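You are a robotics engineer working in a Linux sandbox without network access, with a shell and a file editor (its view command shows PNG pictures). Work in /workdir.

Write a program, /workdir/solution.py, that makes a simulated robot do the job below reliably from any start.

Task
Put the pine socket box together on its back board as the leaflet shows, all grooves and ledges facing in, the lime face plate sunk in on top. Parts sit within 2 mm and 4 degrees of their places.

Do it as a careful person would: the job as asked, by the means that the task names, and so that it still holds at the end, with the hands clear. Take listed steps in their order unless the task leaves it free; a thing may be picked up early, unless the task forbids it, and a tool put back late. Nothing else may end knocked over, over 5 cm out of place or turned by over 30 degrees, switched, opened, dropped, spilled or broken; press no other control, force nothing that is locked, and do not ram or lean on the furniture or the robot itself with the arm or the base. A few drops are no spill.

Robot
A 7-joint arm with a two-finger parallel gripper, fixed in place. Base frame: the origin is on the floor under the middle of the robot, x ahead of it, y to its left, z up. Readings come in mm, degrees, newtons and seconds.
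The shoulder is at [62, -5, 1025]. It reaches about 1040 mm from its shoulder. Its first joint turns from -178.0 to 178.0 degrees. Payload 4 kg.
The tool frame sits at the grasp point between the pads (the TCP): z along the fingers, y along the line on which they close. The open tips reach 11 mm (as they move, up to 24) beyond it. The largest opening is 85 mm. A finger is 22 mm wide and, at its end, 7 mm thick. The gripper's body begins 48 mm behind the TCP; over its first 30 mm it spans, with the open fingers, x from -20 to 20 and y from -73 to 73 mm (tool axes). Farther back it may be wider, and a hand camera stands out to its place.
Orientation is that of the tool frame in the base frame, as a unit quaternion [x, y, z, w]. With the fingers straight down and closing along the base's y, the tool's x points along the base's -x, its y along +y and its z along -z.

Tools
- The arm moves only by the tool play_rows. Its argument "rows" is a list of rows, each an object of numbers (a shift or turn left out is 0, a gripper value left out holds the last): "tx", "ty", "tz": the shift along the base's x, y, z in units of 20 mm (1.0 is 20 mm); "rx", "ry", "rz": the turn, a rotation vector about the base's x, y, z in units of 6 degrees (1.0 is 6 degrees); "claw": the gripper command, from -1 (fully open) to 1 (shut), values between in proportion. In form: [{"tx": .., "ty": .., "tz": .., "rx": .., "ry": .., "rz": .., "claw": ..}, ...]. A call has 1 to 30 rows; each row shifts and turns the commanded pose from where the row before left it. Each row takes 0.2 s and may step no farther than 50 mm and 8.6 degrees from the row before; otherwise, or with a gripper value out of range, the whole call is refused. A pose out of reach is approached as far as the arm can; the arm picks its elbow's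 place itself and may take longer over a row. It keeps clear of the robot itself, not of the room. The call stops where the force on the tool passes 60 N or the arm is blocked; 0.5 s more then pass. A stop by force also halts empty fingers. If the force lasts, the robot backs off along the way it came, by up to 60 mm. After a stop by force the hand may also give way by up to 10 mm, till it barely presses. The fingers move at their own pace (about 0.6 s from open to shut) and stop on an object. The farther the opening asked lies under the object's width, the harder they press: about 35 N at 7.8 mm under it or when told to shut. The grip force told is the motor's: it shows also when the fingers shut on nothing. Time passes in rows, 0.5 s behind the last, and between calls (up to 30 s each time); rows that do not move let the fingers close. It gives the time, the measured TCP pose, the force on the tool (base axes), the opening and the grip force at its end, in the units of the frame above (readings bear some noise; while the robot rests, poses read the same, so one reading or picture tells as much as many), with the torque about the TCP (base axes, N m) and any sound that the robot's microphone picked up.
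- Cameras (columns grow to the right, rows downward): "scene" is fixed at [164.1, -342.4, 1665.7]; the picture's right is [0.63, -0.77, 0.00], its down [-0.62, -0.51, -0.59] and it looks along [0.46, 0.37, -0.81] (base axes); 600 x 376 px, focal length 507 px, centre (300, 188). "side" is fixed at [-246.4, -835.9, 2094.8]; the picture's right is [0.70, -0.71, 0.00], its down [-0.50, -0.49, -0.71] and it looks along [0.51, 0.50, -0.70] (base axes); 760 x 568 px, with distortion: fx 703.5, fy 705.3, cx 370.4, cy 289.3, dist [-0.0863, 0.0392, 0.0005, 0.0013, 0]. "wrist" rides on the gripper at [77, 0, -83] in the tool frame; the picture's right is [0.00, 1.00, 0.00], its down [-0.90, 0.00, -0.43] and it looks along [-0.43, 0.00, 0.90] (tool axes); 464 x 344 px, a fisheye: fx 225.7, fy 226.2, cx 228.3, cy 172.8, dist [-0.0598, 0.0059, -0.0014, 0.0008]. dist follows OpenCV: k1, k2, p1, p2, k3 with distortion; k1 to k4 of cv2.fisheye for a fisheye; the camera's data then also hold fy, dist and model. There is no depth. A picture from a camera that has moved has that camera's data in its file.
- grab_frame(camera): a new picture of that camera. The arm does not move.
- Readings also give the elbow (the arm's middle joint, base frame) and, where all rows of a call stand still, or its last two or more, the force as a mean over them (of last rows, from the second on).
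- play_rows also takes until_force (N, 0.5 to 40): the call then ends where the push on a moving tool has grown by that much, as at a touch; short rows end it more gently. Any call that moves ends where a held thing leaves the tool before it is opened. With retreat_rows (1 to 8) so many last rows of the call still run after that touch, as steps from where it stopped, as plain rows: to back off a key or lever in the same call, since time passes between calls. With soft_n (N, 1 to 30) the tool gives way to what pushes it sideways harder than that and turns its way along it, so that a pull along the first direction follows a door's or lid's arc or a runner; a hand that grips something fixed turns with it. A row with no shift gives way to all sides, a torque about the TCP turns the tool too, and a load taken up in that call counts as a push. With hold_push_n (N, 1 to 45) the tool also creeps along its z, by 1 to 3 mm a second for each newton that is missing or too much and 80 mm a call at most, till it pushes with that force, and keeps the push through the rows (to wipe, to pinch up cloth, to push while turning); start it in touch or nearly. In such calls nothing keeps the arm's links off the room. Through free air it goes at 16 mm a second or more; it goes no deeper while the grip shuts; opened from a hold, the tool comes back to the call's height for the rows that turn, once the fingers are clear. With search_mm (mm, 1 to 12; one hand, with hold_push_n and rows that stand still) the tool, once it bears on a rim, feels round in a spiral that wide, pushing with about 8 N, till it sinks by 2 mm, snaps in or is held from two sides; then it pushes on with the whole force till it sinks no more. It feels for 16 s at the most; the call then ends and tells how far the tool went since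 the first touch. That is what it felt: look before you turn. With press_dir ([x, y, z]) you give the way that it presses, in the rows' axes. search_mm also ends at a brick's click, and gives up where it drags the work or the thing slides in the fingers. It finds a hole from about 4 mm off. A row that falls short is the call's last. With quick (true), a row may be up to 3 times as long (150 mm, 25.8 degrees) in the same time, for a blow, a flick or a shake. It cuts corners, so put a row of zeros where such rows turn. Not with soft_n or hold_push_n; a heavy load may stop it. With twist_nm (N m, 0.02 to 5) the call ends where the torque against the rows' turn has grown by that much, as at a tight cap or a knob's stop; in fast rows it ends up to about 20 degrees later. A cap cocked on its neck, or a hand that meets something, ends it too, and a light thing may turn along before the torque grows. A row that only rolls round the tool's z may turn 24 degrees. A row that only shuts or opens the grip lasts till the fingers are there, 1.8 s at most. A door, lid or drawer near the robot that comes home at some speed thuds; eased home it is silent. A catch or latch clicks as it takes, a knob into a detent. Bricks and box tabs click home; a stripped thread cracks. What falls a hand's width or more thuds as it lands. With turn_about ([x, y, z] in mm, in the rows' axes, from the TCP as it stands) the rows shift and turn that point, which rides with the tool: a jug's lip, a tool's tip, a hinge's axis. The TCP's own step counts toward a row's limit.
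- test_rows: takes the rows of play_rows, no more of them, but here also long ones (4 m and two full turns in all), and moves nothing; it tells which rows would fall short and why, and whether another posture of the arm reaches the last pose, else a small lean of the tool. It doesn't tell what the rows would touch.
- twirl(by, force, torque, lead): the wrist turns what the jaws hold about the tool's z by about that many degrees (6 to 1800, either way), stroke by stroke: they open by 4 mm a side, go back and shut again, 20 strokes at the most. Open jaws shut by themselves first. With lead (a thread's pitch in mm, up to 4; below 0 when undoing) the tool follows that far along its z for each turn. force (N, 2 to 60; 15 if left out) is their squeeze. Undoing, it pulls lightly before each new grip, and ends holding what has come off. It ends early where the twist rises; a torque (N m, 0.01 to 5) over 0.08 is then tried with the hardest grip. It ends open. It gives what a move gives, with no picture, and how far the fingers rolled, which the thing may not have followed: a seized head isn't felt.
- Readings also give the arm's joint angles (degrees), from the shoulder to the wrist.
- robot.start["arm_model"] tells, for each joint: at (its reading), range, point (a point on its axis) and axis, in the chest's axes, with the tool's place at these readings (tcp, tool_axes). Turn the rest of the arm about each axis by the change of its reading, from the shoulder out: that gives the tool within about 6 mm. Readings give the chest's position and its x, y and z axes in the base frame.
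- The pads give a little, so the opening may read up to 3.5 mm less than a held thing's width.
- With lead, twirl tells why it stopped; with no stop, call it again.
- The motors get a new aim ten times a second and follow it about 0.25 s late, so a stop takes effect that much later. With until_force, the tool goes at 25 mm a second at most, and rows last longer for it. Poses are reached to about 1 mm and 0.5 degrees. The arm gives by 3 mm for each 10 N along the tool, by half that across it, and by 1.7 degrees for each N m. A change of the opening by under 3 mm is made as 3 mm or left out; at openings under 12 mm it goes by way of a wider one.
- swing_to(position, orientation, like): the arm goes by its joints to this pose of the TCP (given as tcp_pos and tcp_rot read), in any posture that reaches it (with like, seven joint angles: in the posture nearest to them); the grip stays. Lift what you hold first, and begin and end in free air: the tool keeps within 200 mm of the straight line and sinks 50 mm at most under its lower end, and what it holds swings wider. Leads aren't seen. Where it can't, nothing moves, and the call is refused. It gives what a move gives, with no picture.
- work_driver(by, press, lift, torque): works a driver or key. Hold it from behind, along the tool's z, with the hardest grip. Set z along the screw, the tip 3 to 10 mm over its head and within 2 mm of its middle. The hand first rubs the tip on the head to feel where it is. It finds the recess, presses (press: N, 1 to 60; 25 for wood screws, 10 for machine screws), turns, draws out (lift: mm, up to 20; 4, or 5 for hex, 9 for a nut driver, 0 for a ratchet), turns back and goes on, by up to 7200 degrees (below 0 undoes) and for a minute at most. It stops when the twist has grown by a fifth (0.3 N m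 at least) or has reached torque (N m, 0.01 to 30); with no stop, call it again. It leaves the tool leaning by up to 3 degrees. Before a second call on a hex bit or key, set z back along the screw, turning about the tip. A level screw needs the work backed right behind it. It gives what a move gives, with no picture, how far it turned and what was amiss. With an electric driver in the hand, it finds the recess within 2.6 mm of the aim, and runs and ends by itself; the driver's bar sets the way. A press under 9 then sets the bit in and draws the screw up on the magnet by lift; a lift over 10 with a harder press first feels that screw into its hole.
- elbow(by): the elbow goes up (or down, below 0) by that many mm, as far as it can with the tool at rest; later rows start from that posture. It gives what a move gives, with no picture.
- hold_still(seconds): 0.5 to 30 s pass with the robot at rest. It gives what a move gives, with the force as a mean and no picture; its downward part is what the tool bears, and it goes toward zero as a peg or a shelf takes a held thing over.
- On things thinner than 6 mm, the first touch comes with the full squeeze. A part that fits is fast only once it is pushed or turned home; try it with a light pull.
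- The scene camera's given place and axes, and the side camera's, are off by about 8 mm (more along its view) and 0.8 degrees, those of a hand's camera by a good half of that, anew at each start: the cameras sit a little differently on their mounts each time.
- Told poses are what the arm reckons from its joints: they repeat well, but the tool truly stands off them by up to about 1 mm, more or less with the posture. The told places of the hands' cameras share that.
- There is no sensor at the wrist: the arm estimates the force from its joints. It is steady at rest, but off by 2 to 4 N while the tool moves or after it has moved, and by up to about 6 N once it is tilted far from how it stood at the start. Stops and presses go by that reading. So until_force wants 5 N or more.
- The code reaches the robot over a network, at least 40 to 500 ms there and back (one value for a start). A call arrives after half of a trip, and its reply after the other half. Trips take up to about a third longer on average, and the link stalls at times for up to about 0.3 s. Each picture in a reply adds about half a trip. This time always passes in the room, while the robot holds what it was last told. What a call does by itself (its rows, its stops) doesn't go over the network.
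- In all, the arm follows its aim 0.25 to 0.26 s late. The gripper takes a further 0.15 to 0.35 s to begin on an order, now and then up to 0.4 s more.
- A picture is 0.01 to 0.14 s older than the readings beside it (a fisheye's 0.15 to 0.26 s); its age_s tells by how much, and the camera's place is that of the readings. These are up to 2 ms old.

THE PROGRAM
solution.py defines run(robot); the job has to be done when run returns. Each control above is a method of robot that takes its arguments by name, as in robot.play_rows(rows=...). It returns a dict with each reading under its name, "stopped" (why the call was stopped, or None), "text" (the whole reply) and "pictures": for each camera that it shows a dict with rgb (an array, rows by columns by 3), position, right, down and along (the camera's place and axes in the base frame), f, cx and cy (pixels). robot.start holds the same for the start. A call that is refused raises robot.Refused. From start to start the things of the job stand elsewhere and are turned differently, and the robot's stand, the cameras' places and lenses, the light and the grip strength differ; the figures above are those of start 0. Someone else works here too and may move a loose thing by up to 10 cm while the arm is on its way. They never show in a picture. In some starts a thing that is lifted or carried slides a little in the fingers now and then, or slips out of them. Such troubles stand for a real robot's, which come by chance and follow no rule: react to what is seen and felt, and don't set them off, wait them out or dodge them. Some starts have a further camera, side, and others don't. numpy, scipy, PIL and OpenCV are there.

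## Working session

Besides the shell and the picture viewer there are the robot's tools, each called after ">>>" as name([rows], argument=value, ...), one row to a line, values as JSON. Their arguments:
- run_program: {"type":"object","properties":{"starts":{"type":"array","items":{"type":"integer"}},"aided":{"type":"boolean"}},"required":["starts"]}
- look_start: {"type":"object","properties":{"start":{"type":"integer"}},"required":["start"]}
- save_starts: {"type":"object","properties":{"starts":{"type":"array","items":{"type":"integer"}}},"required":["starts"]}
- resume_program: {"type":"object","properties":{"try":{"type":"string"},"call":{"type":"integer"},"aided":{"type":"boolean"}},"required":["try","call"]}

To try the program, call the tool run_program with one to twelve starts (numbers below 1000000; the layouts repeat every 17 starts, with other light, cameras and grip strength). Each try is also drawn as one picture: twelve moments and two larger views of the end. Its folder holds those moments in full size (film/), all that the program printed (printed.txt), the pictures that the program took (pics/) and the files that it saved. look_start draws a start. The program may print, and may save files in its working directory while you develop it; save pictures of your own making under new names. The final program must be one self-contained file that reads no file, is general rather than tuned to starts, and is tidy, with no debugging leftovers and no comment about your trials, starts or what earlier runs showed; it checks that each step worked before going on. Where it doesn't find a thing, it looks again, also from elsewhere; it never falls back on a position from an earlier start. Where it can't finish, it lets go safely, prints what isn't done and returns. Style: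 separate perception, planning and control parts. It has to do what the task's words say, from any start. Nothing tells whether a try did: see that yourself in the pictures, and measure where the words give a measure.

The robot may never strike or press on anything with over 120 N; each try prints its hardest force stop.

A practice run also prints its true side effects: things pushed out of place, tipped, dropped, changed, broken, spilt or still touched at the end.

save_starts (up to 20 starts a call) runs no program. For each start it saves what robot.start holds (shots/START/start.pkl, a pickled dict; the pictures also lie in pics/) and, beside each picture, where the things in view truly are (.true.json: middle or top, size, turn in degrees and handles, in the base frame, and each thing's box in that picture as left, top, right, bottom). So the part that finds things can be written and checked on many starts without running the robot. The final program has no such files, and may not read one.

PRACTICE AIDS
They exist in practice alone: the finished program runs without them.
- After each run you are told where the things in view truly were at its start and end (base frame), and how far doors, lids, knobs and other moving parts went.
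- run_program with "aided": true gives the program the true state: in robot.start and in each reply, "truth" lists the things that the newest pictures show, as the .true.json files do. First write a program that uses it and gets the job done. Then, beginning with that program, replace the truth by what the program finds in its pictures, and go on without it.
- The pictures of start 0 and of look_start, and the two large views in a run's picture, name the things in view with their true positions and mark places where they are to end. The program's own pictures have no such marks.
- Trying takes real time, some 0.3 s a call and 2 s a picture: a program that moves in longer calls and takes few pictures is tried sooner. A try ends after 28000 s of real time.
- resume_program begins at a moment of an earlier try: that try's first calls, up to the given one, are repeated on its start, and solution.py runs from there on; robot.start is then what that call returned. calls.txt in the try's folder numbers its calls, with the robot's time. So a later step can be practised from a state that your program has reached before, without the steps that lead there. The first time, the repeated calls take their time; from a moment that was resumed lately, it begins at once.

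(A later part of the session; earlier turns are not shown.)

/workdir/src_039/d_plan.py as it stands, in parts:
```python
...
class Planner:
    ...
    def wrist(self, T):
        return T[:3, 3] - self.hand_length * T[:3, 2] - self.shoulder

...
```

```bash
cd /workdir && sed -n 1400,1800p solution.py
```

```text
                if grip.cost + pick_cost + place_cost < (best.cost if best else np.inf):
                    best = Transfer(grip.cost + pick_cost + place_cost, thing, grip, pick, same, placed, True)
        return best

    def bare_spot(self, held, goal, gap):
        """A pose for the held dowel on the board's face, as far from its hole toward the middle as the hand can go."""
        obstacles, inward = self.scene.obstacles(but=[held]), (self.scene.board.pose - goal)[:2, 3]
        spots = [shifted(goal, *(share * inward), held.kind.entry) for share in (1, 0.75, 0.5, 0.25)]
        costs = [self.station_cost(T @ inv(held.local), gap, 25, obstacles) + rank for rank, T in enumerate(spots)]
        return spots[np.argmin(costs) if np.isfinite(min(costs)) else -1]

    def pressing(self, thing):
        """The tool's pose with the shut fingertips on top of a thing, or None."""
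        shape, obstacles = thing.kind.shape, self.scene.obstacles(but=[thing])
        top = apply(thing.pose, face_of(thing.pose, 90)[2, :3] * shape.high + [30 * (shape is PLATE), 0, 0])
        options = [shifted(tool_down(*top, yaw) @ pose(pitch=pitch) @ pose(z=-tip_reach(0)), z=abs(pitch) / 5)
                   for pitch in (0, 15, -15, 30, -30) for yaw in range(0, 360, 30)]
        costs = [self.station_cost(T, 0, 40, obstacles) + tilt_of(T) / 3 for T in options]
        return options[np.argmin(costs)] if np.isfinite(min(costs)) else None

    def dragging(self, thing):
        """(tool pose, shift) with which the fingertips can slide a thing into freer space; or None."""
        shape, touch = thing.kind.shape, self.pressing(thing)
        if touch is None or thing.carrier is not None:
            return None
        others, (table, top) = self.scene.solids(but=[thing]), self.scene.table
        obstacles, options = self.scene.obstacles(but=[thing]), []
        spot = next(self.free_places(thing, levelled(thing.pose)), top)[:3, 3]
        for bearing, distance in itertools.product(range(0, 360, 20), (25, 50, 90)):
            shifts = np.outer(np.linspace(0, 1, distance // 8), apply(pose(yaw=bearing), (distance, 0, 0)))
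            gaps = [Solids([(shape.hull, shifted(thing.pose, *shift))]).gap_to(others) for shift in shifts]
            end = thing.pose[:3, 3] + shifts[-1]
            if (min(gaps) > min(gaps[0], 3) - 0.5 and np.all(abs(apply(inv(top), end))[:2] < table.high[:2] - 50)
                    and all(np.isfinite(self.station_cost(shifted(touch, *s), 0, 40, obstacles)) for s in shifts)):
                options.append((min(gaps[-1], 30) - norm(end - spot) / 3, shifts[-1]))
        return (touch, max(options, key=lambda option: option[0])[1]) if options else None

    def free_places(self, thing, turn):
        """Poses on the bare table for a thing that is turned so, well in reach and with room all round; best first."""
        shape, (table, top) = thing.kind.shape, self.scene.table
        rest = shape.resting(shifted(turn, *-turn[:3, 3]), 0)
        spots = apply(top, list(itertools.product(*(np.arange(-half, half, 20) for half in table.high[:2]), [0])))
        copies = Solids([(shape.hull + np.repeat(spots @ rest[:3, :3], 2, axis=1), rest)])
        room = self.scene.solids(but=[thing]).gaps_to(copies)
        corners = apply(inv(top), spots[:, None] + apply(rest, shape.corners))
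        rim = (table.high - abs(corners))[..., :2].min((1, 2))
        worth = (np.minimum(room, 80) + np.minimum(rim, 60) - norm(spots - thing.pose[:3, 3], axis=1) / 10
                 - abs(norm(spots[:, :2] - self.base, axis=1) - 510) / 4)
        worth[np.minimum(room, rim) < 12] = -np.inf
        while np.isfinite(worth.max()):
            spot = spots[worth.argmax()]
            yield shifted(rest, *spot)
            worth[norm(spots - spot, axis=1) < 90] = -np.inf

    def parking(self, thing):
        """A free pose on the table for the held thing, the same way up as it is held; or None."""
        obstacles = self.scene.obstacles(but=[thing])
        places = [T for yaw in (0, 45, -45, 90, -90, 180)
                  for T in itertools.islice(self.free_places(thing, pose(yaw=yaw) @ levelled(thing.pose)), 3)]
        costs = [self.station_cost(T @ inv(thing.local), 45, self.HOVER, obstacles) + rank / 5
                 for rank, T in enumerate(places)]
        return places[np.argmin(costs)] if np.isfinite(costs).any() else None

    def regrip(self, thing, goal, tool, spots):
        """The first of the cheapest chain of transfers that reaches the seat by way of the table; or None.

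        So many spots are tried for each way in which the thing can lie.
        """
        kind, obstacles = thing.kind, self.scene.obstacles(but=[thing])
        poses = [T for face, yaw in itertools.product(kind.faces, range(0, 360, 45))
                 for T in itertools.islice(self.free_places(thing, pose(yaw=yaw) @ face), spots)]
        poses = [T @ same for T in poses for same in kind.same if abs((T @ same)[2, 1]) < 0.1 or kind.handed]
        if not poses:
            return None
        costs = np.array([[self.station_cost(T @ grip.tool, grip.opening, self.HOVER, obstacles)
                           for grip in kind.grips] for T in poses])
        gripping = np.array([grip.cost for grip in kind.grips])
        seating = np.array([self.placing(kind, grip, goal, obstacles)[0] for grip in kind.grips])
        held = seating
        for _ in range(4):
            onward = (costs + gripping + held).min(1).reshape(-1, 1 if kind.handed else 4)
            via = costs + np.repeat(onward.min(1), onward.shape[1])[:, None] + 3
            held = np.minimum(seating, via.min(0))
        best = None
        for grip, column in zip(kind.grips, via.T):
            if grip.cost + column.min() < (best.cost if best else np.inf):
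                pick_cost, pick, same = self.picking(thing, grip, tool, obstacles)
                if grip.cost + pick_cost + column.min() < (best.cost if best else np.inf):
                    best = Transfer(grip.cost + pick_cost + column.min(), thing, grip, pick, same,
                                    poses[column.argmin()], False)
        return best

    def toward(self, thing, goal, tool):
        """The transfer to make next: to the seat, or to a spot on the table if that makes the rest easier."""
        plans = [self.transfer(thing, goal, tool)]
        if not plans[0] or plans[0].cost > 8:
            plans.append(self.regrip(thing, goal, tool, 2) or self.regrip(thing, goal, tool, 6))
        return min(filter(None, plans), key=lambda plan: plan.cost, default=None)

    def next_mount(self, kind, tool):
        """(thing, seat) to do next, such that the other things of the kind also suit the seats that are left."""
        things, seats = self.scene.loose(kind), self.scene.empty_seats(kind)
        if not kind.handed:
            return min(things, key=lambda thing: thing.carrier is not None), seats[0]
        things = [thing for thing in things if self.scene.propped(thing)] or things
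        plans = [[self.transfer(t, self.scene.board.pose @ kind.seats[s], tool) for s in seats] for t in things]
        costs = np.array([[plan.cost if plan else 100 for plan in row] for row in plans])
        row, column = min(zip(*linear_sum_assignment(costs)), key=lambda pair: costs[pair])
        return things[row], seats[column]


# ======================================================================
# Control: the arm
# ======================================================================

SURVEY_HEIGHT = 1060.0


class Setback(Exception):
    """A step went wrong; it can be tried again."""


class Stuck(Exception):
    """The job can't be finished."""


class Arm:
    """Moves the tool. Its aim is the pose at which the tool should come to rest after the last order."""

    def __init__(self, robot, planner):
        self.robot, self.planner = robot, planner
        self.reading = robot.start
        self.aim, self.rests = self.pose, 0
        self.hand_eye = HandEye()
        self.hand_eye.pairs.append((self.pose, View(robot.start["pictures"]["wrist"], self.hand_eye, self.gap).told))
        self.hand_eye.solve()

    @property
    def pose(self):
        T = pose(*self.reading["tcp_pos"])
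        T[:3, :3] = Rotation.from_quat(self.reading["tcp_rot"]).as_matrix()
        return T

    @property
    def gap(self):
        return self.reading["finger_gap"]

    def rest(self, seconds):
        """Let the tool settle in free air. What it misses its aim by is averaged over the rests at one place."""
        self.reading = self.robot.hold_still(seconds=seconds)
        self.rests = min(self.rests + 1, 4)
        self.aim = between(self.aim, self.pose, 1 / self.rests)

    def view(self):
        """A picture from the hand camera."""
        self.rest(1.0)
        view = View(self.robot.grab_frame(camera="wrist")["pictures"]["wrist"], self.hand_eye, self.gap)
        self.hand_eye.pairs.append((self.pose, view.told))
        return view

    def play(self, path, gap=None, **options):
        """Run through the poses of a path. Returns why the arm stopped early, or None."""
        for first in range(0, len(path), 30):
            poses = [self.aim] + path[first:first + 30]
            steps = [np.r_[(b - a)[:3, 3] / 20, untwist(b @ inv(a))[3:] / 6] for a, b in zip(poses, poses[1:])]
            rows = [dict(zip(("tx", "ty", "tz", "rx", "ry", "rz"), map(float, step))) for step in steps]
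            if gap is not None:
                rows[0]["claw"] = float(np.clip(1 - gap / 42.5, -1, 1))
            self.reading = self.robot.play_rows(rows=rows, **options)
            self.aim = poses[-1]
            if norm(np.sum(steps, 0)) > 3:
                self.rests = 0
            stop = self.reading["stopped"] or ("out of reach" if "out of reach" in self.reading["text"] else None)
            if stop and "on the row's line" in stop:
                line = [between(a, b, t) for a, b in zip(poses, poses[1:]) for t in np.linspace(0, 1, 12)]
                self.aim = min(line, key=lambda T: norm(untwist(inv(T) @ self.pose)))
            elif stop or "hold_push_n" in options:
                self.aim, self.rests = self.pose, 0
            if stop:
                return stop
        return None

    def travel(self, path, gap=None):
        """Run through a path in free air. The elbow wanders aside as the hand turns, so it is raised on the way."""
        for part in np.array_split(np.arange(len(path)), len(path) // 15 + 1):
            stop = self.play([path[k] for k in part], gap)
            if stop:
                return stop
            if norm(self.reading["elbow"] - self.planner.shoulder - self.planner.elbow(self.pose)) > 55:
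                self.reading, self.rests = self.robot.elbow(by=150), 0
        return None

    def move(self, goal, step=20.0, **options):
        """Go straight to the goal."""
        return self.play(self.planner.path(self.aim, goal, step), **options)

    def rise(self, height, step=8.0):
        return self.move(self.planner.pulled_in(shifted(self.aim, z=height)), step)

    def home_in(self, goal):
        """Come down to a goal in free air, with a rest just before it."""
        self.move(shifted(goal, z=1.5), step=3.0)
        self.rest(0.5)
        self.move(goal)

    def ease(self):
        """Stop bearing down on what the tool has met."""
        self.move(at_height(self.aim, self.pose[2, 3] + 0.3))

    def grip(self, gap):
        self.play([self.aim], gap)

    @property
    def turned_over(self):
        """Whether the upper arm or the wrist is bent the other way than the planner reckons with."""
        return min(self.reading["joint angles"][1], self.reading["joint angles"][5]) < 0

    def get_ready(self):
        """Open the hand and rise; bring the elbow up and the last joint to the middle of its range."""
        self.move(at_height(self.aim, SURVEY_HEIGHT), gap=85)
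        start, turn = self.aim, -self.reading["joint angles"][6]
        count = int(abs(turn) / 8) + 1
        self.travel([start @ pose(yaw=-turn * (k + 1) / count) for k in range(count)])
        self.right_itself()

    def right_itself(self):
        """If the arm is turned over, go high up near the robot and swing into the usual posture there."""
        bearing = np.degrees(np.arctan2(*self.planner.wrist(self.aim)[1::-1]))
        for radius in (380, 340, 440):
            if not self.turned_over:
                return
            self.rise(SURVEY_HEIGHT - self.aim[2, 3], step=30)
            goal = pose(*self.planner.base, 0, bearing) @ tool_down(radius, 0, SURVEY_HEIGHT + 40, 180)
            self.travel(self.planner.path(self.aim, goal, 30))
            with suppress(self.robot.Refused):
                self.reading = self.robot.swing_to(position=goal[:3, 3].tolist(),
                                                   orientation=Rotation.from_matrix(goal[:3, :3]).as_quat().tolist(),
                                                   like=[float(bearing), 10, 0, 90, 0, 80, 0])
                self.aim, self.rests = self.pose, 0


# ======================================================================
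# Control: looking round
# ======================================================================

LIKELY = 0.5       # the likeness from which a thing counts as seen
SURE = 0.63        # the share of its edges that must show for a part to count as seated
PATIENCE = 3600.0  # seconds after which the job is given up
SURVEY_ARCS = ((520, 15, (44, 22, 0, -22, -44)), (580, 10, (-60, -35, -10, 10, 35, 60)))
CALIBRATION_LOOKS = (((40, -20, 170), 90), ((-20, -50, 190), 135), ((-60, 0, 150), 180),
                     ((20, 50, 155), 180), ((40, 20, 155), 270), ((-30, 40, 190), 240))
REVIEW_LOOKS = (((-70, 0, 150), (50, 0, 160)), ((-40, 70, 150), (30, -70, 150)))
SWEEPS = ((-40, 0), (-130, 70), (0, -70))
KIT = {BLOCKS: 1, PLATES: 1, SIDES: 2, ENDS: 2}


class Scout:
    """Takes the hand and its camera about, and keeps the scene up to date."""

    def __init__(self, robot):
        self.scene = Scene()
        self.planner = Planner(robot.start, self.scene)
        self.arm = Arm(robot, self.planner)
        self.held, self.grip = None, None

    # ---- going and looking

    def check_grip(self):
        thing = self.held
        if thing and self.arm.gap < self.grip.width - 4:
            thing.put(thing.pose)
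            thing.lost, self.held = True, None
            raise Setback(f"the {thing.kind.name} has left the fingers")

    def go(self, goal, gap=None):
        """Go to a pose in free air, round whatever is in the way."""
        arm = self.arm
        for _ in range(2):
            arm.right_itself()
            path = self.planner.route(arm.aim, goal, max(arm.gap, gap or 0), self.held)
            if path is None:
                raise Setback("there is no free way for the hand")
            stop = arm.travel(path, gap)
            self.check_grip()
            if not stop or stop == "out of reach" and norm(untwist(inv(goal) @ arm.pose)) < 15:
                return
            if not arm.turned_over:
                break
        raise Setback(f"the arm was stopped: {stop}")

    def look(self, points, offset, yaw=None):
        """A list of one view of the points from about that offset; empty if the hand can't get there."""
        if self.arm.reading["time_s"] > PATIENCE:
            raise Stuck("the job takes too long")
        yaw = yaw_of(self.arm.aim) if yaw is None else yaw
        T = self.planner.viewpoint(np.reshape(points, (-1, 3)), np.array(offset), yaw, self.arm.gap)
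        if T is not None:
            with suppress(Setback):
                self.go(T)
                return [self.arm.view()]
        return []

    def sweep(self, aside):
        """Views of the whole table, from points shifted that far from its middle line."""
        table, T = self.scene.table
        stations = apply(T, [(0, y, 0) for y in np.linspace(-1, 1, 5) * (table.high[1] - 110)])
        if norm(stations[0] - self.arm.aim[:3, 3]) > norm(stations[-1] - self.arm.aim[:3, 3]):
            stations = stations[::-1]
        return [view for point in stations for view in self.look(point, (*aside, 290), 180)]

    # ---- the first survey

    def survey(self):
        """Find the table, the leaflet, the board and the parts, and calibrate the hand camera on the board."""
        scene, arm = self.scene, self.arm
        arm.get_ready()
        views = []
        for radius, pitch, bearings in SURVEY_ARCS:
            for bearing in bearings:
                station = pose(*self.planner.base, 0, bearing) @ tool_down(radius, 0, SURVEY_HEIGHT, 180)
                arm.travel(self.planner.path(arm.aim, station @ pose(pitch=pitch), 40))
                views.append(arm.view())
            arm.hand_eye.solve()
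            scene.table = find_table(views, table_height(views))
            board = scene.table and find_board(Overview(views, *scene.region), scene.level)
            if board is not None:
                break
        else:
            raise Stuck("the back board was not found")
        scene.board = Thing(None, board)
        scene.leaflet = find_leaflet(Overview(views, *scene.region), scene.level)
        views += self.calibrate_on_board()
        scene.table = find_table(views, scene.board.pose[2, 3] - BOARD_HEIGHT)
        scene.leaflet = find_leaflet(Overview(views, *scene.region), scene.level) or scene.leaflet
        self.take_stock(views)

    def calibrate_on_board(self):
        board, views = self.scene.board, []
        for lift in (0, 25):
            for offset, yaw in CALIBRATION_LOOKS:
                views += self.look(board.pose[:3, 3], offset + lift * UP, yaw)
            fit = calibrate(self.arm.hand_eye, board.pose, views, False)
            board.put(fit.pose)
            if fit.support > 0.75:
                board.put(calibrate(self.arm.hand_eye, at_height(fit.pose, self.feel_board()), views, True).pose)
                return views
        raise Stuck("the back board could not be measured")

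    def feel_board(self):
        """The height of the board's face, felt with the shut fingers till two touches agree."""
        arm, (x, y, z) = self.arm, self.scene.board.pose[:3, 3]
        over, heights = tool_down(x, y, z + tip_reach(0) + 12, 180), []
        self.go(shifted(over, z=50), gap=0)
        arm.move(over, step=6, until_force=10)
        for _ in range(6):
            if arm.move(shifted(arm.aim, z=-25), step=1, until_force=6):
                heights.append(arm.pose[2, 3] - tip_reach(0))
                arm.ease()
                arm.rise(6, step=3)
            if len(heights) > 1 and abs(heights[-1] - heights[-2]) < 1:
                arm.rise(45)
                arm.grip(85)
                return np.mean(heights[-2:])
        raise Stuck("the back board could not be felt")

    def take_stock(self, views):
        """Find every part that is not yet known, looking from further places while some are missing."""
        def missing(kind):
            return KIT[kind] - sum(thing.kind is kind for thing in self.scene.things)

        for aside in SWEEPS:
            views = views + self.sweep(aside)
            for kind in filter(missing, KIT):
                for score, T in self.find(kind, kind.faces[0], views, self.scene.region, missing(kind)):
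                    if score > LIKELY:
                        self.scene.enter(Thing(kind, T))
            if not any(map(missing, KIT)):
                return
            views = []

    # ---- finding things again

    def find(self, kind, face, views, region, count=1, but=()):
        """(likeness, pose) of up to count things of a kind that lie that way up on the table within the region."""
        rest, turns = self.scene.resting(kind, face), HALF_TURNS[1:2] * kind.handed
        return find_things(kind, rest, views, region, self.scene.bodies(but), count, turns)[:count]

    def spot(self, thing, views, radius):
        """Look for a loose thing in the views, round where it was and the same way up. Returns whether it is there."""
        kind, middle, face = thing.kind, thing.pose[:2, 3], face_of(thing.pose)
        score, T = best_fit(kind, thing.pose, views, self.scene.bodies(but=[thing]), span=3.0)
        if face is not None and kind is not DOWELS and thing.pose[2, 3] < self.scene.resting(kind, face)[2, 3] + 2:
            radius += kind.shape.high.max()
            for rival, at in self.find(kind, face, views, (middle - radius, middle + radius), but=[thing]):
                if rival > score + 0.03:
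                    score, T = rival, nearest_alike(at, thing.pose)
        if score > LIKELY:
            thing.put(T)
        return score > LIKELY

    def leads(self, thing):
```

```bash
cd /workdir && sed -n 1800,2210p solution.py
```

```text
    def leads(self, thing):
        """Points on the table where a lost thing may be: where it was, then where sweeps of the table suggest it."""
        kind = thing.kind
        yield thing.pose[:2, 3]
        for aside in SWEEPS[:2]:
            views = self.sweep(aside)
            matches = [match for face in FACES[:3] for match in self.find(kind, face, views, self.scene.region, 2)]
            for _, T in sorted(matches, key=lambda match: -match[0])[:2]:
                yield T[:2, 3]

    def seek(self, thing):
        """Find a thing that is not where it was, however it lies, by views from all round."""
        kind, scene = thing.kind, self.scene
        offset = (90, 0, 125 + kind.shape.size[0] / 3)
        thing.lost = True
        self.arm.grip(85)
        for point in self.leads(thing):
            views = []
            for first, needed in ((45, 0.65), (0, 0.55)):
                middle = np.r_[point, scene.level]
                for bearing in range(first, 360, 90):
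                    views += self.look(middle + 15 * UP, apply(pose(yaw=bearing), offset))
                for other in scene.neighbours(kind, point):
                    other.lost = not self.spot(other, views, 10)
                merit, T = find_fallen(kind, views, scene.bodies([thing]) + [scene.table], middle, 140,
                                       scene.sockets(thing))
                if merit > needed and (len(views) > 4 or norm(T[:2, 3] - point) < 50):
                    thing.lost = thing.inspected = False
                    return thing.put(T if kind.handed else nearest_alike(T, thing.pose))
                point = T[:2, 3] if merit > 0.35 else point
        raise Stuck(f"the {kind.name} was not found again")

    def inspect(self, thing):
        """Look at a part from both of its sides, to tell which way its grooves and ledge face."""
        kind = thing.kind
        for _ in range(3 * (kind.handed and not thing.inspected)):
            ends = apply(thing.pose, kind.shape.corners)
            across = unit(np.cross(UP, thing.pose[:3, np.argmin(abs(thing.pose[2, :2]) - [0.5, 0])]))
            views = [view for side in (1, -1) for view in self.look(ends, 80 * side * across + 165 * UP)]
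            if self.spot(thing, views, 30):
                thing.inspected = True
                return thing.put(best_fit(kind, thing.pose, views, self.scene.bodies([thing]), HALF_TURNS[1:], 2.0)[1])
            self.seek(thing)

    def track_box(self, views, but=()):
        """Follow the board, which has some play in its jig, by all that shows of the box."""
        board, others = self.scene.board, [(t.kind.shape, t.pose) for t in but]
        fit = fit_pose(self.scene.box(but), board.pose, views, (1, 1, 0.3, 0.05, 0.05, 1), others)
        if fit.support > LIKELY:
            board.put(at_height(fit.pose, board.pose[2, 3]))

    def in_seat(self, thing, views):
        """Whether the views show a newly mounted part in its seat, and the right way round."""
        kind, others = thing.kind, self.scene.bodies(but=[thing])
        matches = []
        for turn, span, lead in ((pose(), None, 0.0), (pose(), (4, 4, 6, 0, 0, 0), 0.1),
                                 (pose(yaw=180), None, 0.05))[:2 + kind.handed]:
            fit = fit_pose(kind.shape, thing.pose @ turn, views, (1.5,) * 6, others, span)
            matches.append((fit.support - lead, fit.pose))
        score, T = max(matches, key=lambda match: match[0])
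        off = untwist(inv(thing.pose) @ T)
        return score > (LIKELY if thing.presses else SURE) and norm(off[:3]) < 2 and norm(off[3:]) < 4

    def still_there(self, thing, views):
        """Whether a part that was mounted before is still in its seat, as far as the views can show it."""
        fit = fit_pose(thing.kind.shape, thing.pose, views, (0.7,) * 6, self.scene.bodies(but=[thing]))
        return fit.count < 30 * len(views) or fit.support > (SURE if thing.kind is DOWELS else LIKELY)

    def review(self, *newest):
        """Look at the box from two sides. Parts that further views don't show in their seats either count as lost."""
        scene, views = self.scene, []
        doubtful, corners = scene.mounted(), apply(scene.board.pose, scene.box().corners)
        for offsets in REVIEW_LOOKS:
            views += [view for offset in offsets for view in self.look(corners, offset, 180)]
            if len(views) > 1:
                self.track_box(views, but=newest)
                doubtful = [t for t in doubtful if not (self.in_seat if t in newest else self.still_there)(t, views)]
            if not doubtful:
                return
        for thing in doubtful if len(views) > 1 else newest:
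            thing.put(thing.pose)
            thing.lost = True


# ======================================================================
# Control: handling the parts
# ======================================================================

PROBES = [(0, 0), (0, 0)] + [(radius * np.cos(2.4 * k), radius * np.sin(2.4 * k))
                             for k, radius in enumerate(np.linspace(0.8, 2.0, 14))]


class Job(Scout):
    """Mounts the parts one by one, checks each and recovers from setbacks."""

    # ---- taking and letting go

    def measure_hold(self, view, felt=False):
        """Find how the held part sits between the pads: about where it was, or lower if it has slid.

        One view can't tell how low an upright dowel hangs; felt says that a touch has told it.
        Returns the share of the part's edges that show as they should.
        """
        thing = self.held
        self.check_grip()
        shape, T, others = thing.kind.shape, view.tool @ thing.local, self.scene.bodies(but=[thing])
        closing, upward = np.round(abs(thing.local[1, :3])), abs(T[2, :3])
        sigma = np.r_[np.where(closing, 0.5, 1.5), np.where(closing, 2, 0.7)]
        if felt:
            sigma *= np.r_[1, 1, 0.02, np.full(3, 1 if self.grip.low else 0.1)]
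        fit = fit_pose(shape, T, [view], sigma, others)
        if not felt:
            span = np.r_[(2 + 6 * upward) * (1 - closing), 9 * closing]
            slid = fit_pose(shape, shifted(T, z=-6), [view], sigma, others, span)
            if slid.support > fit.support + 0.08 - 0.1 * max(0, norm((fit.pose - T)[:2, 3]) - 0.8):
                fit = slid
        if fit.support > 0.4:
            thing.put(inv(view.tool) @ fit.pose, self.arm)
        return fit.support

    def felt_at(self, z):
        """Correct the held part's height by a touch."""
        self.held.put(inv(self.arm.pose) @ at_height(self.held.pose, z), self.arm)

    def approach(self, thing, goal):
        """Bring the open fingers just over a part, following it if it has been moved. Returns the transfer."""
        landmark = thing.carrier or thing
        distances = [Planner.HOVER, 28]
        for _ in range(10):
            plan = self.planner.toward(thing, goal, self.arm.aim)
            if plan is None:
                self.drag(thing)
                raise Setback(f"the {thing.kind.name} had no room for the fingers")
            if not distances:
                return plan
            before = landmark.pose
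            self.go(plan.before(distances.pop(0)), plan.grip.opening)
            if not self.spot(landmark, [self.arm.view()], 30):
                self.seek(landmark)
            if norm(untwist(inv(before) @ landmark.pose)[:5 if landmark.kind is DOWELS else 6]) > 8:
                distances = [Planner.HOVER, 28]
                thing.inspected = False
                self.inspect(thing)
        raise Setback(f"the {thing.kind.name} does not stay where it is seen")

    def touch(self, T, depth, force):
        """Come down with the shut fingers to a pose, and on by that depth or till they press with that force."""
        self.go(shifted(T, z=40), gap=0)
        if not self.arm.move(shifted(T, z=6), step=4, until_force=8):
            self.arm.move(shifted(T, z=-depth), step=1.5, until_force=force)

    def drag(self, thing):
        """Slide a thing, with the fingertips on top of it, to where it has more room."""
        arm, plan = self.arm, self.planner.dragging(thing)
        if plan is None:
            raise Stuck(f"the {thing.kind.name} can't be taken from where it is")
        T, shift = plan
        self.touch(T, 8, 6)
        arm.move(shifted(arm.aim, *shift), step=3, hold_push_n=7, press_dir=[0, 0, -1])
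        thing.put(shifted(thing.pose, *shift))
        thing.lost = True

    def pick(self, plan):
        arm, thing, name = self.arm, plan.thing, plan.thing.kind.name
        self.go(plan.before(28), plan.grip.opening)
        if arm.move(plan.before(4), step=5, until_force=8):
            raise Setback(f"the fingers met something on their way to the {name}")
        if plan.grip.low:
            arm.home_in(plan.before(2.5))
            arm.move(plan.before(-3), step=0.7, until_force=5)
            arm.ease()
        else:
            arm.home_in(plan.pick)
        arm.grip(0)
        if abs(arm.gap - plan.grip.width) > 3:
            arm.grip(plan.grip.opening)
            thing.misses += 1
            thing.lost = thing.misses > 1
            raise Setback(f"the fingers missed the {name}")
        hold = inv(plan.grip.tool)
        hold[[0, 2], 3] = (inv(arm.pose) @ thing.pose)[[0, 2], 3]
        socketed = self.scene.socketed(thing)
        self.held, self.grip = thing, plan.grip
        thing.put(hold, arm)
        if socketed:
            self.straighten()
        for step in (3, 7):
            arm.rise(14, step)
            self.check_grip()
        if thing.kind is not DOWELS or plan.grip.low:
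            self.measure_hold(arm.view())

    def straighten(self):
        """Stand the held part upright; lifted askew, it would bind and take the block or a dowel along."""
        thing = self.held
        if tilt_of(thing.pose) > 1.5:
            self.arm.move(self.tool_for(righted(thing.kind.shape, thing.pose)), step=1.5)

    def release(self):
        """Take the load off the fingers, open them and rise."""
        arm, thing = self.arm, self.held
        arm.ease()
        thing.put(thing.pose)
        self.held = None
        arm.grip(arm.gap + LET_GO)
        arm.rise(30)

    def tool_for(self, goal, height=0.0):
        """The tool's pose that has the held part that high over the goal."""
        return shifted(goal @ inv(self.held.local), z=height)

    def height_over(self, goal):
        return self.held.pose[2, 3] - goal[2, 3]

    def lower(self, goal, force=6):
        """Lower the held part till it bears on something. Returns how high over the goal it is then."""
        drop = self.height_over(goal) + 7
        self.arm.move(shifted(self.arm.aim, z=-drop), step=max(1.5, drop / 28), until_force=force)
        self.check_grip()
        return self.height_over(goal)

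    def set_down(self, goal):
        arm, thing = self.arm, self.held
        self.go(self.tool_for(goal, 28))
        for height in (9, 6):
            self.measure_hold(arm.view())
            if arm.move(self.tool_for(goal, height), step=3, until_force=7):
                break
        self.lower(goal)
        self.felt_at(goal[2, 3])
        self.release()
        thing.put(thing.kind.shape.resting(levelled(thing.pose), self.scene.level))
        thing.inspected = False
        back = self.planner.pulled_in(arm.aim @ pose(z=-50))
        if self.planner.clearance([back], arm.gap, self.scene.obstacles()) > 8:
            arm.move(back, step=10)

    # ---- putting a part in

    def caught_over(self, goal):
        """Whether an end of the held part has stayed on a rim; it then tips between the pads, with hardly a force."""
        kind = self.held.kind
        self.measure_hold(self.arm.view())
        return apply(self.held.pose - goal, kind.shape.corners)[:, 2].max() > kind.entry - 1

    def enter_straight(self, goal):
        """Lower the held part. Returns whether it has gone in; then it must not be lifted, for it may bind."""
        arm, entry = self.arm, self.held.kind.entry
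        arm.home_in(self.tool_for(goal, entry + 3))
        if self.height_over(goal) > entry + 6:
            raise Setback(f"the {self.held.kind.name} has slid in the fingers")
        touches = 0
        while self.height_over(goal) > entry - 4.5:
            if touches == 2:
                self.felt_at(goal[2, 3] + entry)
                return False
            touches += bool(arm.move(shifted(arm.aim, z=-9), step=0.8, until_force=5 + 2 * touches))
            self.check_grip()
        if self.held.kind.handed and self.caught_over(goal):
            return False
        for force in (6, 10, 16):
            if self.lower(goal, force) < 2.5:
                break
        return True

    def enter_tilted(self, goal):
        """Work the plate into its recess. Returns whether it has sunk in."""
        arm = self.arm
        stages = [self.tool_for(goal @ T) for T in corner_first(PLATE)]
        arm.move(shifted(stages[0], z=3), step=3)
        arm.home_in(stages[0])
        arm.play([between(a, b, t) for a, b in zip(stages, stages[1:]) for t in (1 / 3, 2 / 3, 1, 1)], until_force=10)
        self.check_grip()
        return self.lower(goal) < 1.6 and tilt_of(self.held.pose) < 1.5

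    def gauge(self, seat):
        """Measure the held dowel by a touch and a view over the bare board; behind its tip, a hole would mislead."""
        spot = self.planner.bare_spot(self.held, self.scene.board.pose @ seat, self.arm.gap)
        self.go(self.tool_for(spot, 16))
        self.lower(spot, 5)
        self.felt_at(spot[2, 3])
        self.arm.rise(14, step=4)
        view = self.arm.view()
        self.measure_hold(view, felt=True)
        self.track_box([view], but=[self.held])

    def line_up(self, seat, height, needed=0.0):
        """Hold the part that high over the box, and measure how they stand to each other.

        If less than the needed share of the part's edges show as they should, it has to be taken anew.
        """
        kind = self.held.kind
        self.go(self.tool_for(self.scene.board.pose @ seat, kind.entry + height))
        view = self.arm.view()
        if kind is not DOWELS and self.measure_hold(view) < needed:
            raise Setback(f"the {kind.name} has turned in the fingers")
        self.track_box([view], but=[self.held])

    def insert(self, seat):
        """Bring the held part into its seat, given in the board's frame; where it meets a rim, try a little aside."""
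        kind = self.held.kind
        enter = self.enter_tilted if kind is PLATES else self.enter_straight
        if kind is not DOWELS:
            self.line_up(seat, 25)
        for tries, (x, y) in enumerate(PROBES[:16 if kind is DOWELS else 9]):
            if kind is DOWELS and tries % 4 == 0:
                self.gauge(seat)
            self.line_up(seat, 14, SURE if tries else 0.0)
            goal = self.scene.board.pose @ seat @ pose(x, y)
            if enter(goal):
                return
            self.straighten()
            self.arm.rise(kind.entry + 14 - self.height_over(goal), step=2)
        raise Setback(f"the {kind.name} does not go in")

    def press_home(self, thing, seat):
        """Push a part that has entered a seat all the way in, with the shut fingers."""
        arm, kind = self.arm, thing.kind
        height = (thing.pose - self.scene.board.pose @ kind.seats[seat])[2, 3]
        plan = self.planner.pressing(thing) if height > 0.8 else None
        if plan is not None:
            self.touch(plan, height + 8, 18)
            arm.rise(45)
            arm.grip(85)
        thing.presses += 1
        thing.put(kind.seats[seat], self.scene.board, seat)
        self.review(thing)

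    # ---- the steps of the job

    def mount(self, kind):
        """Take one part of a kind to its seat, with new grips on the way if need be, and check it there."""
        scene = self.scene
        if not scene.loose(kind):
            self.take_stock([])
        if not scene.loose(kind):
            raise Stuck(f"a {kind.name} is missing")
        while scene.lost():
            thing = scene.lost()[0]
            self.seek(thing)
            if scene.seat_entered(thing) is not None and thing.presses < 2:
                return self.press_home(thing, scene.seat_entered(thing))
        for thing in scene.loose(kind):
            self.inspect(thing)
        thing, seat = self.planner.next_mount(kind, self.arm.aim)
        for _ in range(6):
            plan = self.approach(thing, scene.board.pose @ kind.seats[seat])
            local, off_dowels = inv(scene.board.pose) @ plan.goal, kind is SIDES and scene.socketed(thing)
            self.pick(plan)
            if off_dowels:  # they are hidden under it, so it is put aside to see that they have stayed in
                self.free_hand()
                return self.review()
            if plan.final:
                self.insert(local)
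                self.release()
                thing.put(kind.seats[seat], scene.board, seat)
                return self.review(thing)
            self.set_down(plan.goal)
            self.inspect(thing)
        raise Setback(f"the {kind.name} could not be turned for its seat")

    def free_hand(self):
        """After a setback: put down what is still held, and rise clear."""
        arm, thing = self.arm, self.held
        if thing:
            arm.rise(35, step=4)
            self.check_grip()
            goal = self.planner.parking(thing)
            if goal is not None:
                self.set_down(goal)
            else:
                self.lower(thing.kind.shape.resting(thing.pose, self.scene.level))
                self.release()
        arm.rise(max(self.scene.level + 130 - arm.pose[2, 3], 5), step=6)

    def assemble(self):
        self.survey()
        scene, shaken = self.scene, False
        for _ in range(24):
            try:
                if shaken:
                    self.free_hand()
                    shaken = False
                kind = next(filter(scene.empty_seats, STEPS), None)
                if kind is None:
                    return self.go(self.planner.pulled_in(shifted(self.arm.aim, z=60)))
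                self.mount(kind)
            except Setback as trouble:
                print(f"Trying again: {trouble}.")
                shaken = True
        raise Stuck("there were too many setbacks")

    def give_up(self):
        if self.scene.board is not None:
            for _ in range(3):
                with suppress(Setback):
                    return self.free_hand()
        self.arm.grip(85)


def run(robot):
    job = Job(robot)
    try:
        job.assemble()
    except (Stuck, Setback, robot.Refused) as trouble:
        job.give_up()
        left = [f"{len(job.scene.empty_seats(kind))} x {kind.name}" for kind in STEPS if job.scene.empty_seats(kind)]
        print(f"Not finished: {trouble}. Not mounted: {', '.join(left) or 'nothing'}.")
```

```bash
cd /workdir && ls runs/040_start146/pics | wc -l && ls runs/040_start146/pics | sed -n 1,8p && sed -n 1,6p runs/040_start146/calls.txt | cut -c1-200; cat dev/r1.py | head -40; grep -n -B2 '^# =====' solution.py | head -90
```

```text
438
000_scene.json
000_scene.png
000_side.json
000_side.png
000_wrist.json
000_wrist.png
008_wrist.json
008_wrist.png
1 1.0 s play_rows
2 3.5 s play_rows
3 6.0 s play_rows
4 10.2 s play_rows
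5 11.9 s hold_still
6 12.1 s grab_frame
from h1 import *
import json
from PIL import Image
def pics(run,names,e,gap=85):
    h=HandEye(); h.offset,h.mount,h.correction=e['he']; V=[]
    for n in names:
        d=json.load(open(f'/workdir/runs/{run}/pics/{n:03d}_wrist.json')); d['rgb']=np.array(Image.open(f'/workdir/runs/{run}/pics/{n:03d}_wrist.png').convert('RGB'))
        v=View(d,h,gap); v.n=n; V.append(v)
    return V
if __name__=='__main__':
    E=entries('037_start137'); e=E[17]; print(e['name'],[(t[0],P4(t[1]).round(1)) for t in e['things']][:5])
    V=pics('036_start137',(110,113,118,123,127,130,135,140),e); b=e['board']; level=b[2,3]-15
    me=min([t for t in e['things'] if t[0]=='dowel'],key=lambda t:t[1][1,3])
    others=[(K[t[0]].shape,t[1]) for t in e['things'] if t is not me]+[(BOARD,b),(JIG,b),(Shape('table',[[-218,218,-474,474,-60,0]]),pose(b[0,3]-4,b[1,3]+110,level))]+[(LEAFLET,T) for T in e['leaflet']]
    pt=np.r_[me[1][:2,3],level]; sup=Solids([(s.boxes,T) for s,T in others])
    for W in (V[:4],V):
        H=Hunt(DOWELS,W,others)
        for T in H.proposals(pt,140,5):
            f=fit_pose(DOWEL,T,W,(3,3,3,6,6,6),others,span=(3,3,3,0,0,0))
            print('   ',P4(f.pose).round(0),'tilt %.0f sup %.2f like %.2f score %.2f gap %.1f'%(tilt_of(f.pose),f.support,likeness(DOWELS,f,W,others),H.scores(f.pose[None],1)[0],Solids([(DOWEL.boxes,f.pose)]).gap_to(sup)))
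        m,T=find_fallen(DOWELS,W,others,pt,140,[b@s for s in DOWELS.seats]+[me[1]]); print(m,P4(T),tilt_of(T))
    ims=[]
    for v in V:
        u=v.pixels(me[1][:3,3]).astype(int); ims.append(cv2.resize(v.image.astype(np.uint8)[u[1]-40:u[1]+40,u[0]-40:u[0]+40,::-1],None,fx=4,fy=4,interpolation=cv2.INTER_CUBIC))
    mont('../tmp/a.png',ims,4)
16-from scipy.spatial.transform import Rotation
17-
18:# ======================================================================
19-# Geometry: poses, and the shapes of the kit and of the hand
20:# ======================================================================
--
335-
336-
337:# ======================================================================
338-# Perception: pictures, and fitting shapes to their edges
339:# ======================================================================
--
563-    hand_eye.correction = before @ twist(x[6:])
564-    return Fit(board @ twist(x[:6]), support, count)
565:# ======================================================================
566-# Perception: finding things on the table by colour and outline
567:# ======================================================================
--
779-
780-
781:# ======================================================================
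782-# Perception: finding a thing that has fallen, however it lies
783:# ======================================================================
--
958-
959-
960:# ======================================================================
961-# Planning: the kit, the scene, and where the hand can go
962:# ======================================================================
--
1509-
1510-
1511:# ======================================================================
1512-# Control: the arm
1513:# ======================================================================
--
1639-
1640-
1641:# ======================================================================
1642-# Control: looking round
1643:# ======================================================================
--
1882-
1883-
1884:# ======================================================================
1885-# Control: handling the parts
1886:# ======================================================================
```

```bash
cd /workdir && python3 - <<'E'
import glob,cv2,numpy as np
t={int(l.split()[0]):float(l.split()[1]) for l in open('runs/040_start146/calls.txt') if l.split()[0].isdigit()}
fs=sorted(glob.glob('runs/040_start146/pics/*wrist.png'),key=lambda p:int(p.split('/')[-1].split('_')[0]))
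sel=[f for f in fs if 480<t.get(int(f.split('/')[-1].split('_')[0]),0)<1080]
print(len(sel))
ims=[]
for f in sel:
    n=int(f.split('/')[-1].split('_')[0])
    im=cv2.resize(cv2.imread(f)[10:290,50:414],(208,160),interpolation=cv2.INTER_AREA)
    cv2.putText(im,f'{n} {t[n]:.0f}s',(2,12),0,0.42,(0,255,255),1); ims.append(im)
while len(ims)%9: ims.append(ims[0]*0)
cv2.imwrite('tmp/a.png',np.vstack([np.hstack(ims[i:i+9]) for i in range(0,len(ims),9)]))
E
```

```text
56
```

View /workdir/tmp/a.png

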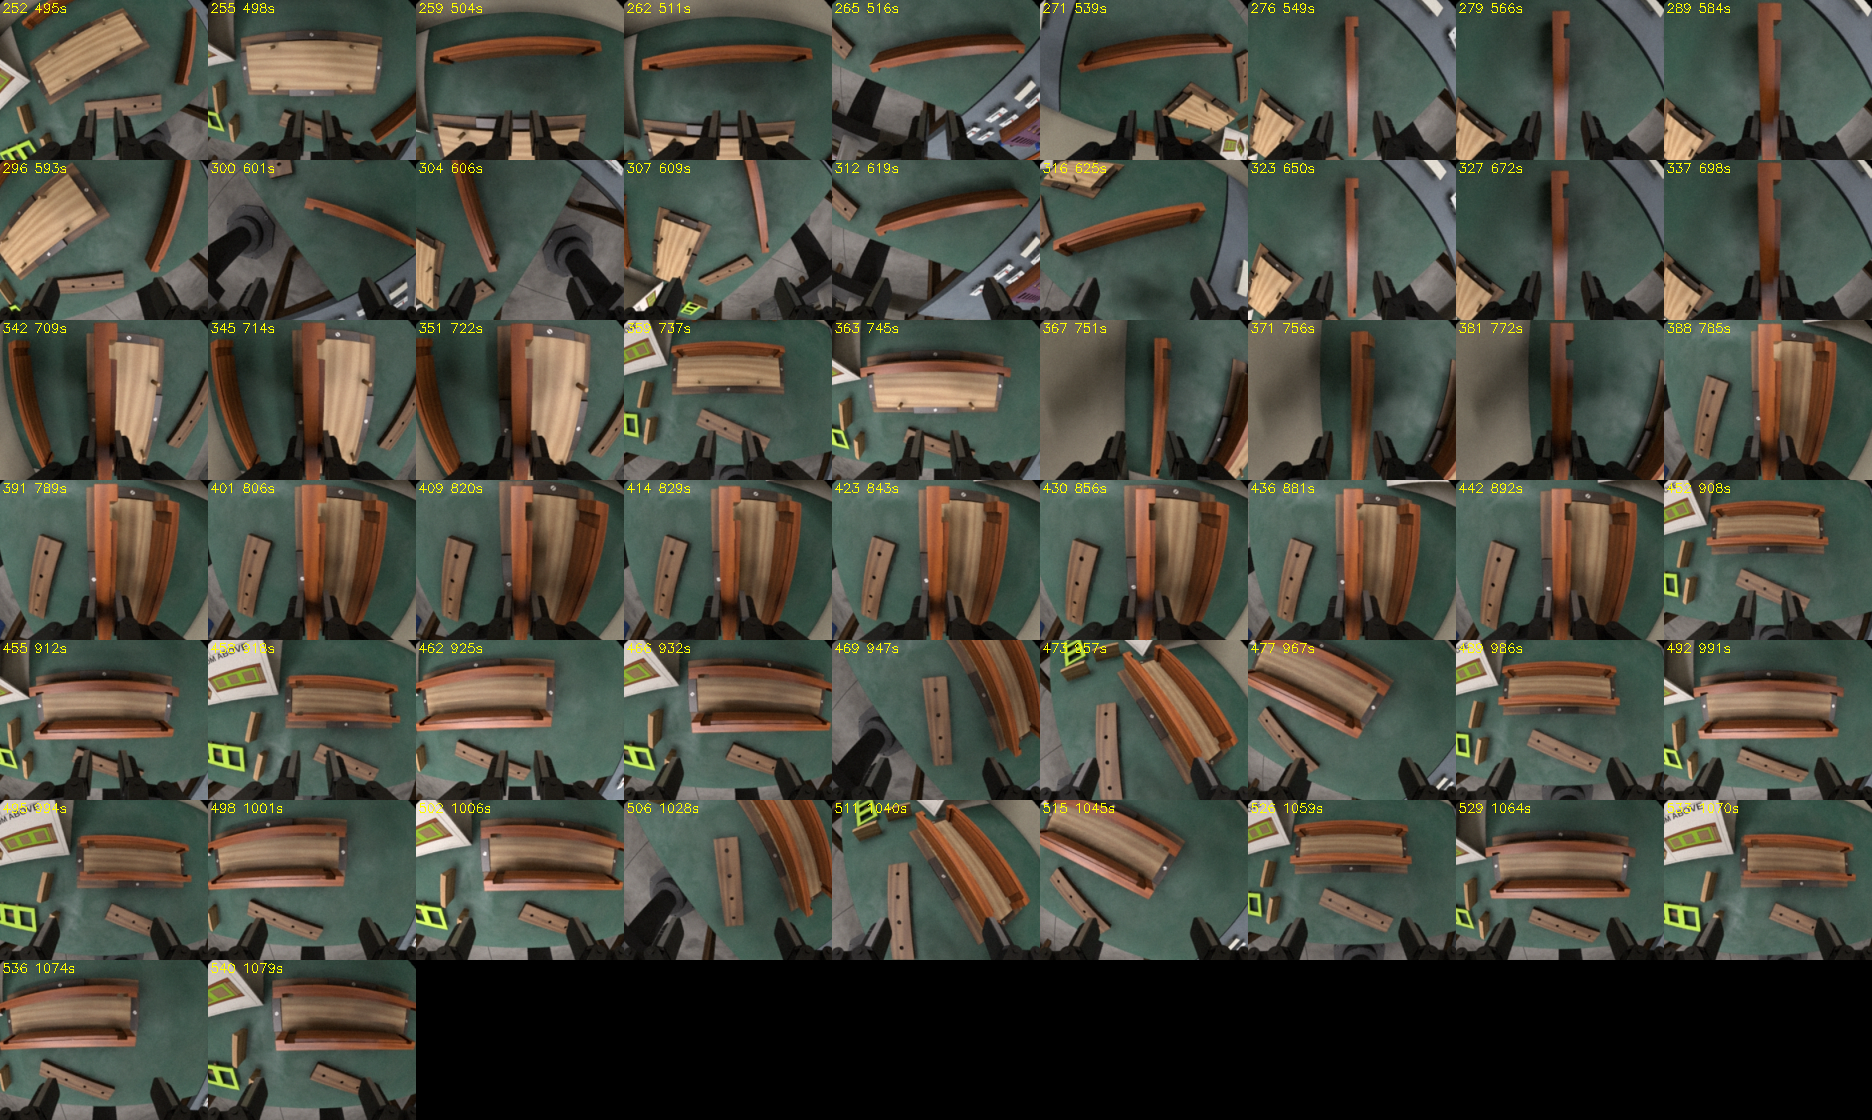

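```bash
cd /workdir && python3 - <<'E'
import glob,cv2,numpy as np
ims=[]
for n in (409,436,442,452,455,489,492,526):
    im=cv2.imread(f'runs/040_start146/pics/{n:03d}_wrist.png')
    im=im[10:290,110:390] if n<450 else im[0:230,80:380]
    im=cv2.resize(im,(470,430),interpolation=cv2.INTER_CUBIC)
    cv2.putText(im,f'{n}',(2,16),0,0.6,(0,255,255),2); ims.append(im)
cv2.imwrite('tmp/a.png',np.vstack([np.hstack(ims[i:i+4]) for i in range(0,len(ims),4)]))
E
sed -n 386,452p runs/040_start146/calls.txt | cut -c1-110 | paste - - - | head -30
```

```text
386 780.4 s grab_frame	387 783.3 s play_rows	388 785.1 s play_rows
389 786.8 s play_rows	390 788.5 s hold_still	391 788.6 s grab_frame
392 790.3 s play_rows	393 791.5 s hold_still	394 792.4 s play_rows
395 795.5 s play_rows	396 797.1 s hold_still	397 797.3 s grab_frame
398 800.5 s play_rows	399 802.6 s play_rows	400 805.3 s play_rows
401 806.1 s play_rows	402 807.4 s play_rows	403 808.9 s play_rows
404 811.7 s play_rows	405 814.2 s play_rows	406 815.9 s hold_still
407 816.0 s grab_frame	408 818.5 s play_rows	409 820.1 s hold_still
410 820.3 s grab_frame	411 824.1 s play_rows	412 825.8 s hold_still
413 826.0 s grab_frame	414 829.4 s play_rows	415 831.0 s hold_still
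416 831.2 s grab_frame	417 833.9 s play_rows	418 836.2 s play_rows
419 837.9 s hold_still	420 838.1 s grab_frame	421 841.0 s play_rows
422 842.6 s hold_still	423 842.8 s grab_frame	424 845.5 s play_rows
425 847.7 s elbow	426 849.4 s hold_still	427 849.6 s grab_frame
428 852.9 s play_rows	429 854.2 s elbow	430 855.9 s hold_still
431 856.1 s grab_frame	432 871.0 s play_rows	433 872.9 s elbow
434 875.6 s play_rows	435 878.0 s play_rows	436 881.1 s play_rows
437 883.0 s play_rows	438 884.5 s play_rows	439 887.7 s play_rows
440 890.7 s play_rows	441 892.3 s hold_still	442 892.5 s grab_frame
443 894.9 s play_rows	444 896.5 s hold_still	445 896.7 s grab_frame
446 899.6 s play_rows	447 901.3 s hold_still	448 901.5 s grab_frame
449 904.0 s play_rows	450 905.7 s hold_still	451 905.9 s grab_frame
452 908.0 s play_rows		
```

View /workdir/tmp/a.png

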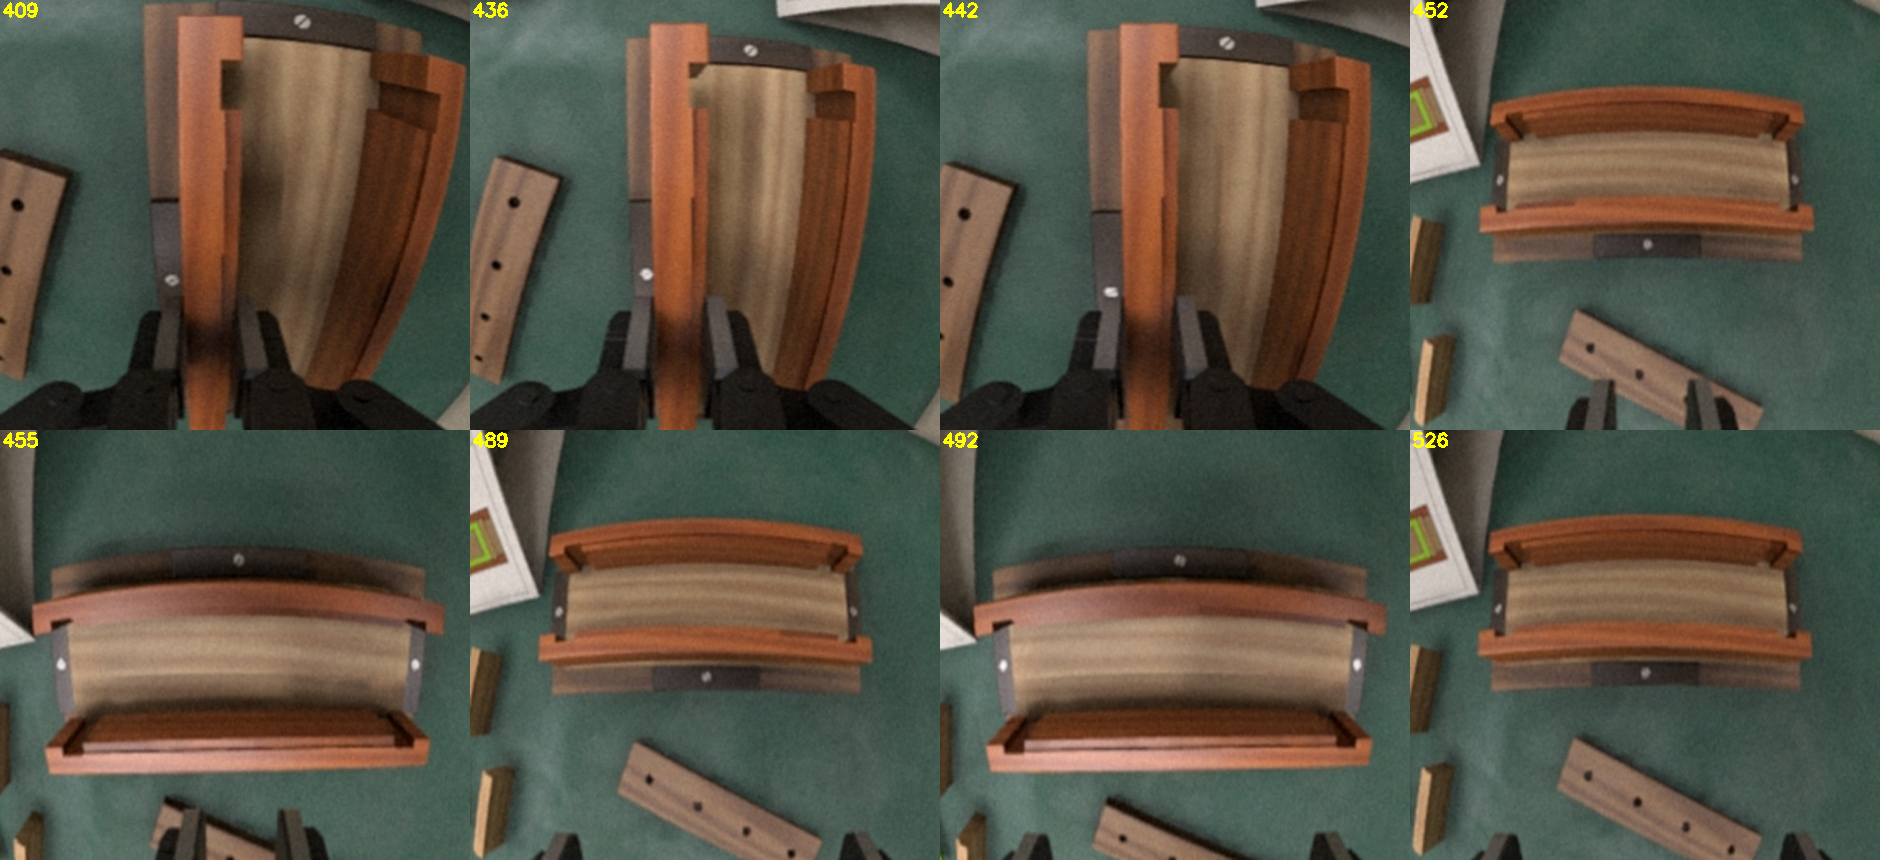

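```bash
cd /workdir && python3 - <<'E'
import glob,cv2,numpy as np,json
L=[l.split() for l in open('runs/040_start146/calls.txt') if l.split()[0].isdigit()]
G=[(int(l[0]),float(l[1])) for l in L if l[3]=='grab_frame']
fs=sorted(glob.glob('runs/040_start146/pics/*wrist.png'),key=lambda p:int(p.split('/')[-1].split('_')[0]))[1:]
print(len(G),len(fs))
m={int(f.split('/')[-1].split('_')[0]):g for f,g in zip(fs,G)}
print([(k,v[0]) for k,v in m.items() if 380<k<560])
sel=[f for f in fs if 540<int(f.split('/')[-1].split('_')[0])<800]
ims=[]
for f in sel:
    n=int(f.split('/')[-1].split('_')[0])
    im=cv2.resize(cv2.imread(f)[10:290,50:414],(208,160),interpolation=cv2.INTER_AREA)
    cv2.putText(im,f'{n} c{m[n][0]} {m[n][1]:.0f}s',(2,12),0,0.42,(0,255,255),1); ims.append(im)
while len(ims)%9: ims.append(ims[0]*0)
cv2.imwrite('tmp/a.png',np.vstack([np.hstack(ims[i:i+9]) for i in range(0,len(ims),9)]))
E
```

```text
216 216
[(381, 339), (388, 345), (391, 348), (401, 358), (409, 365), (414, 370), (423, 379), (430, 386), (436, 391), (442, 397), (452, 407), (455, 410), (458, 413), (462, 416), (466, 420), (469, 423), (473, 427), (477, 431), (489, 442), (492, 445), (495, 448), (498, 451), (502, 455), (506, 459), (511, 463), (515, 467), (526, 478), (529, 481), (533, 484), (536, 487), (540, 491), (544, 495), (548, 499), (551, 502), (554, 505), (559, 509)]
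```

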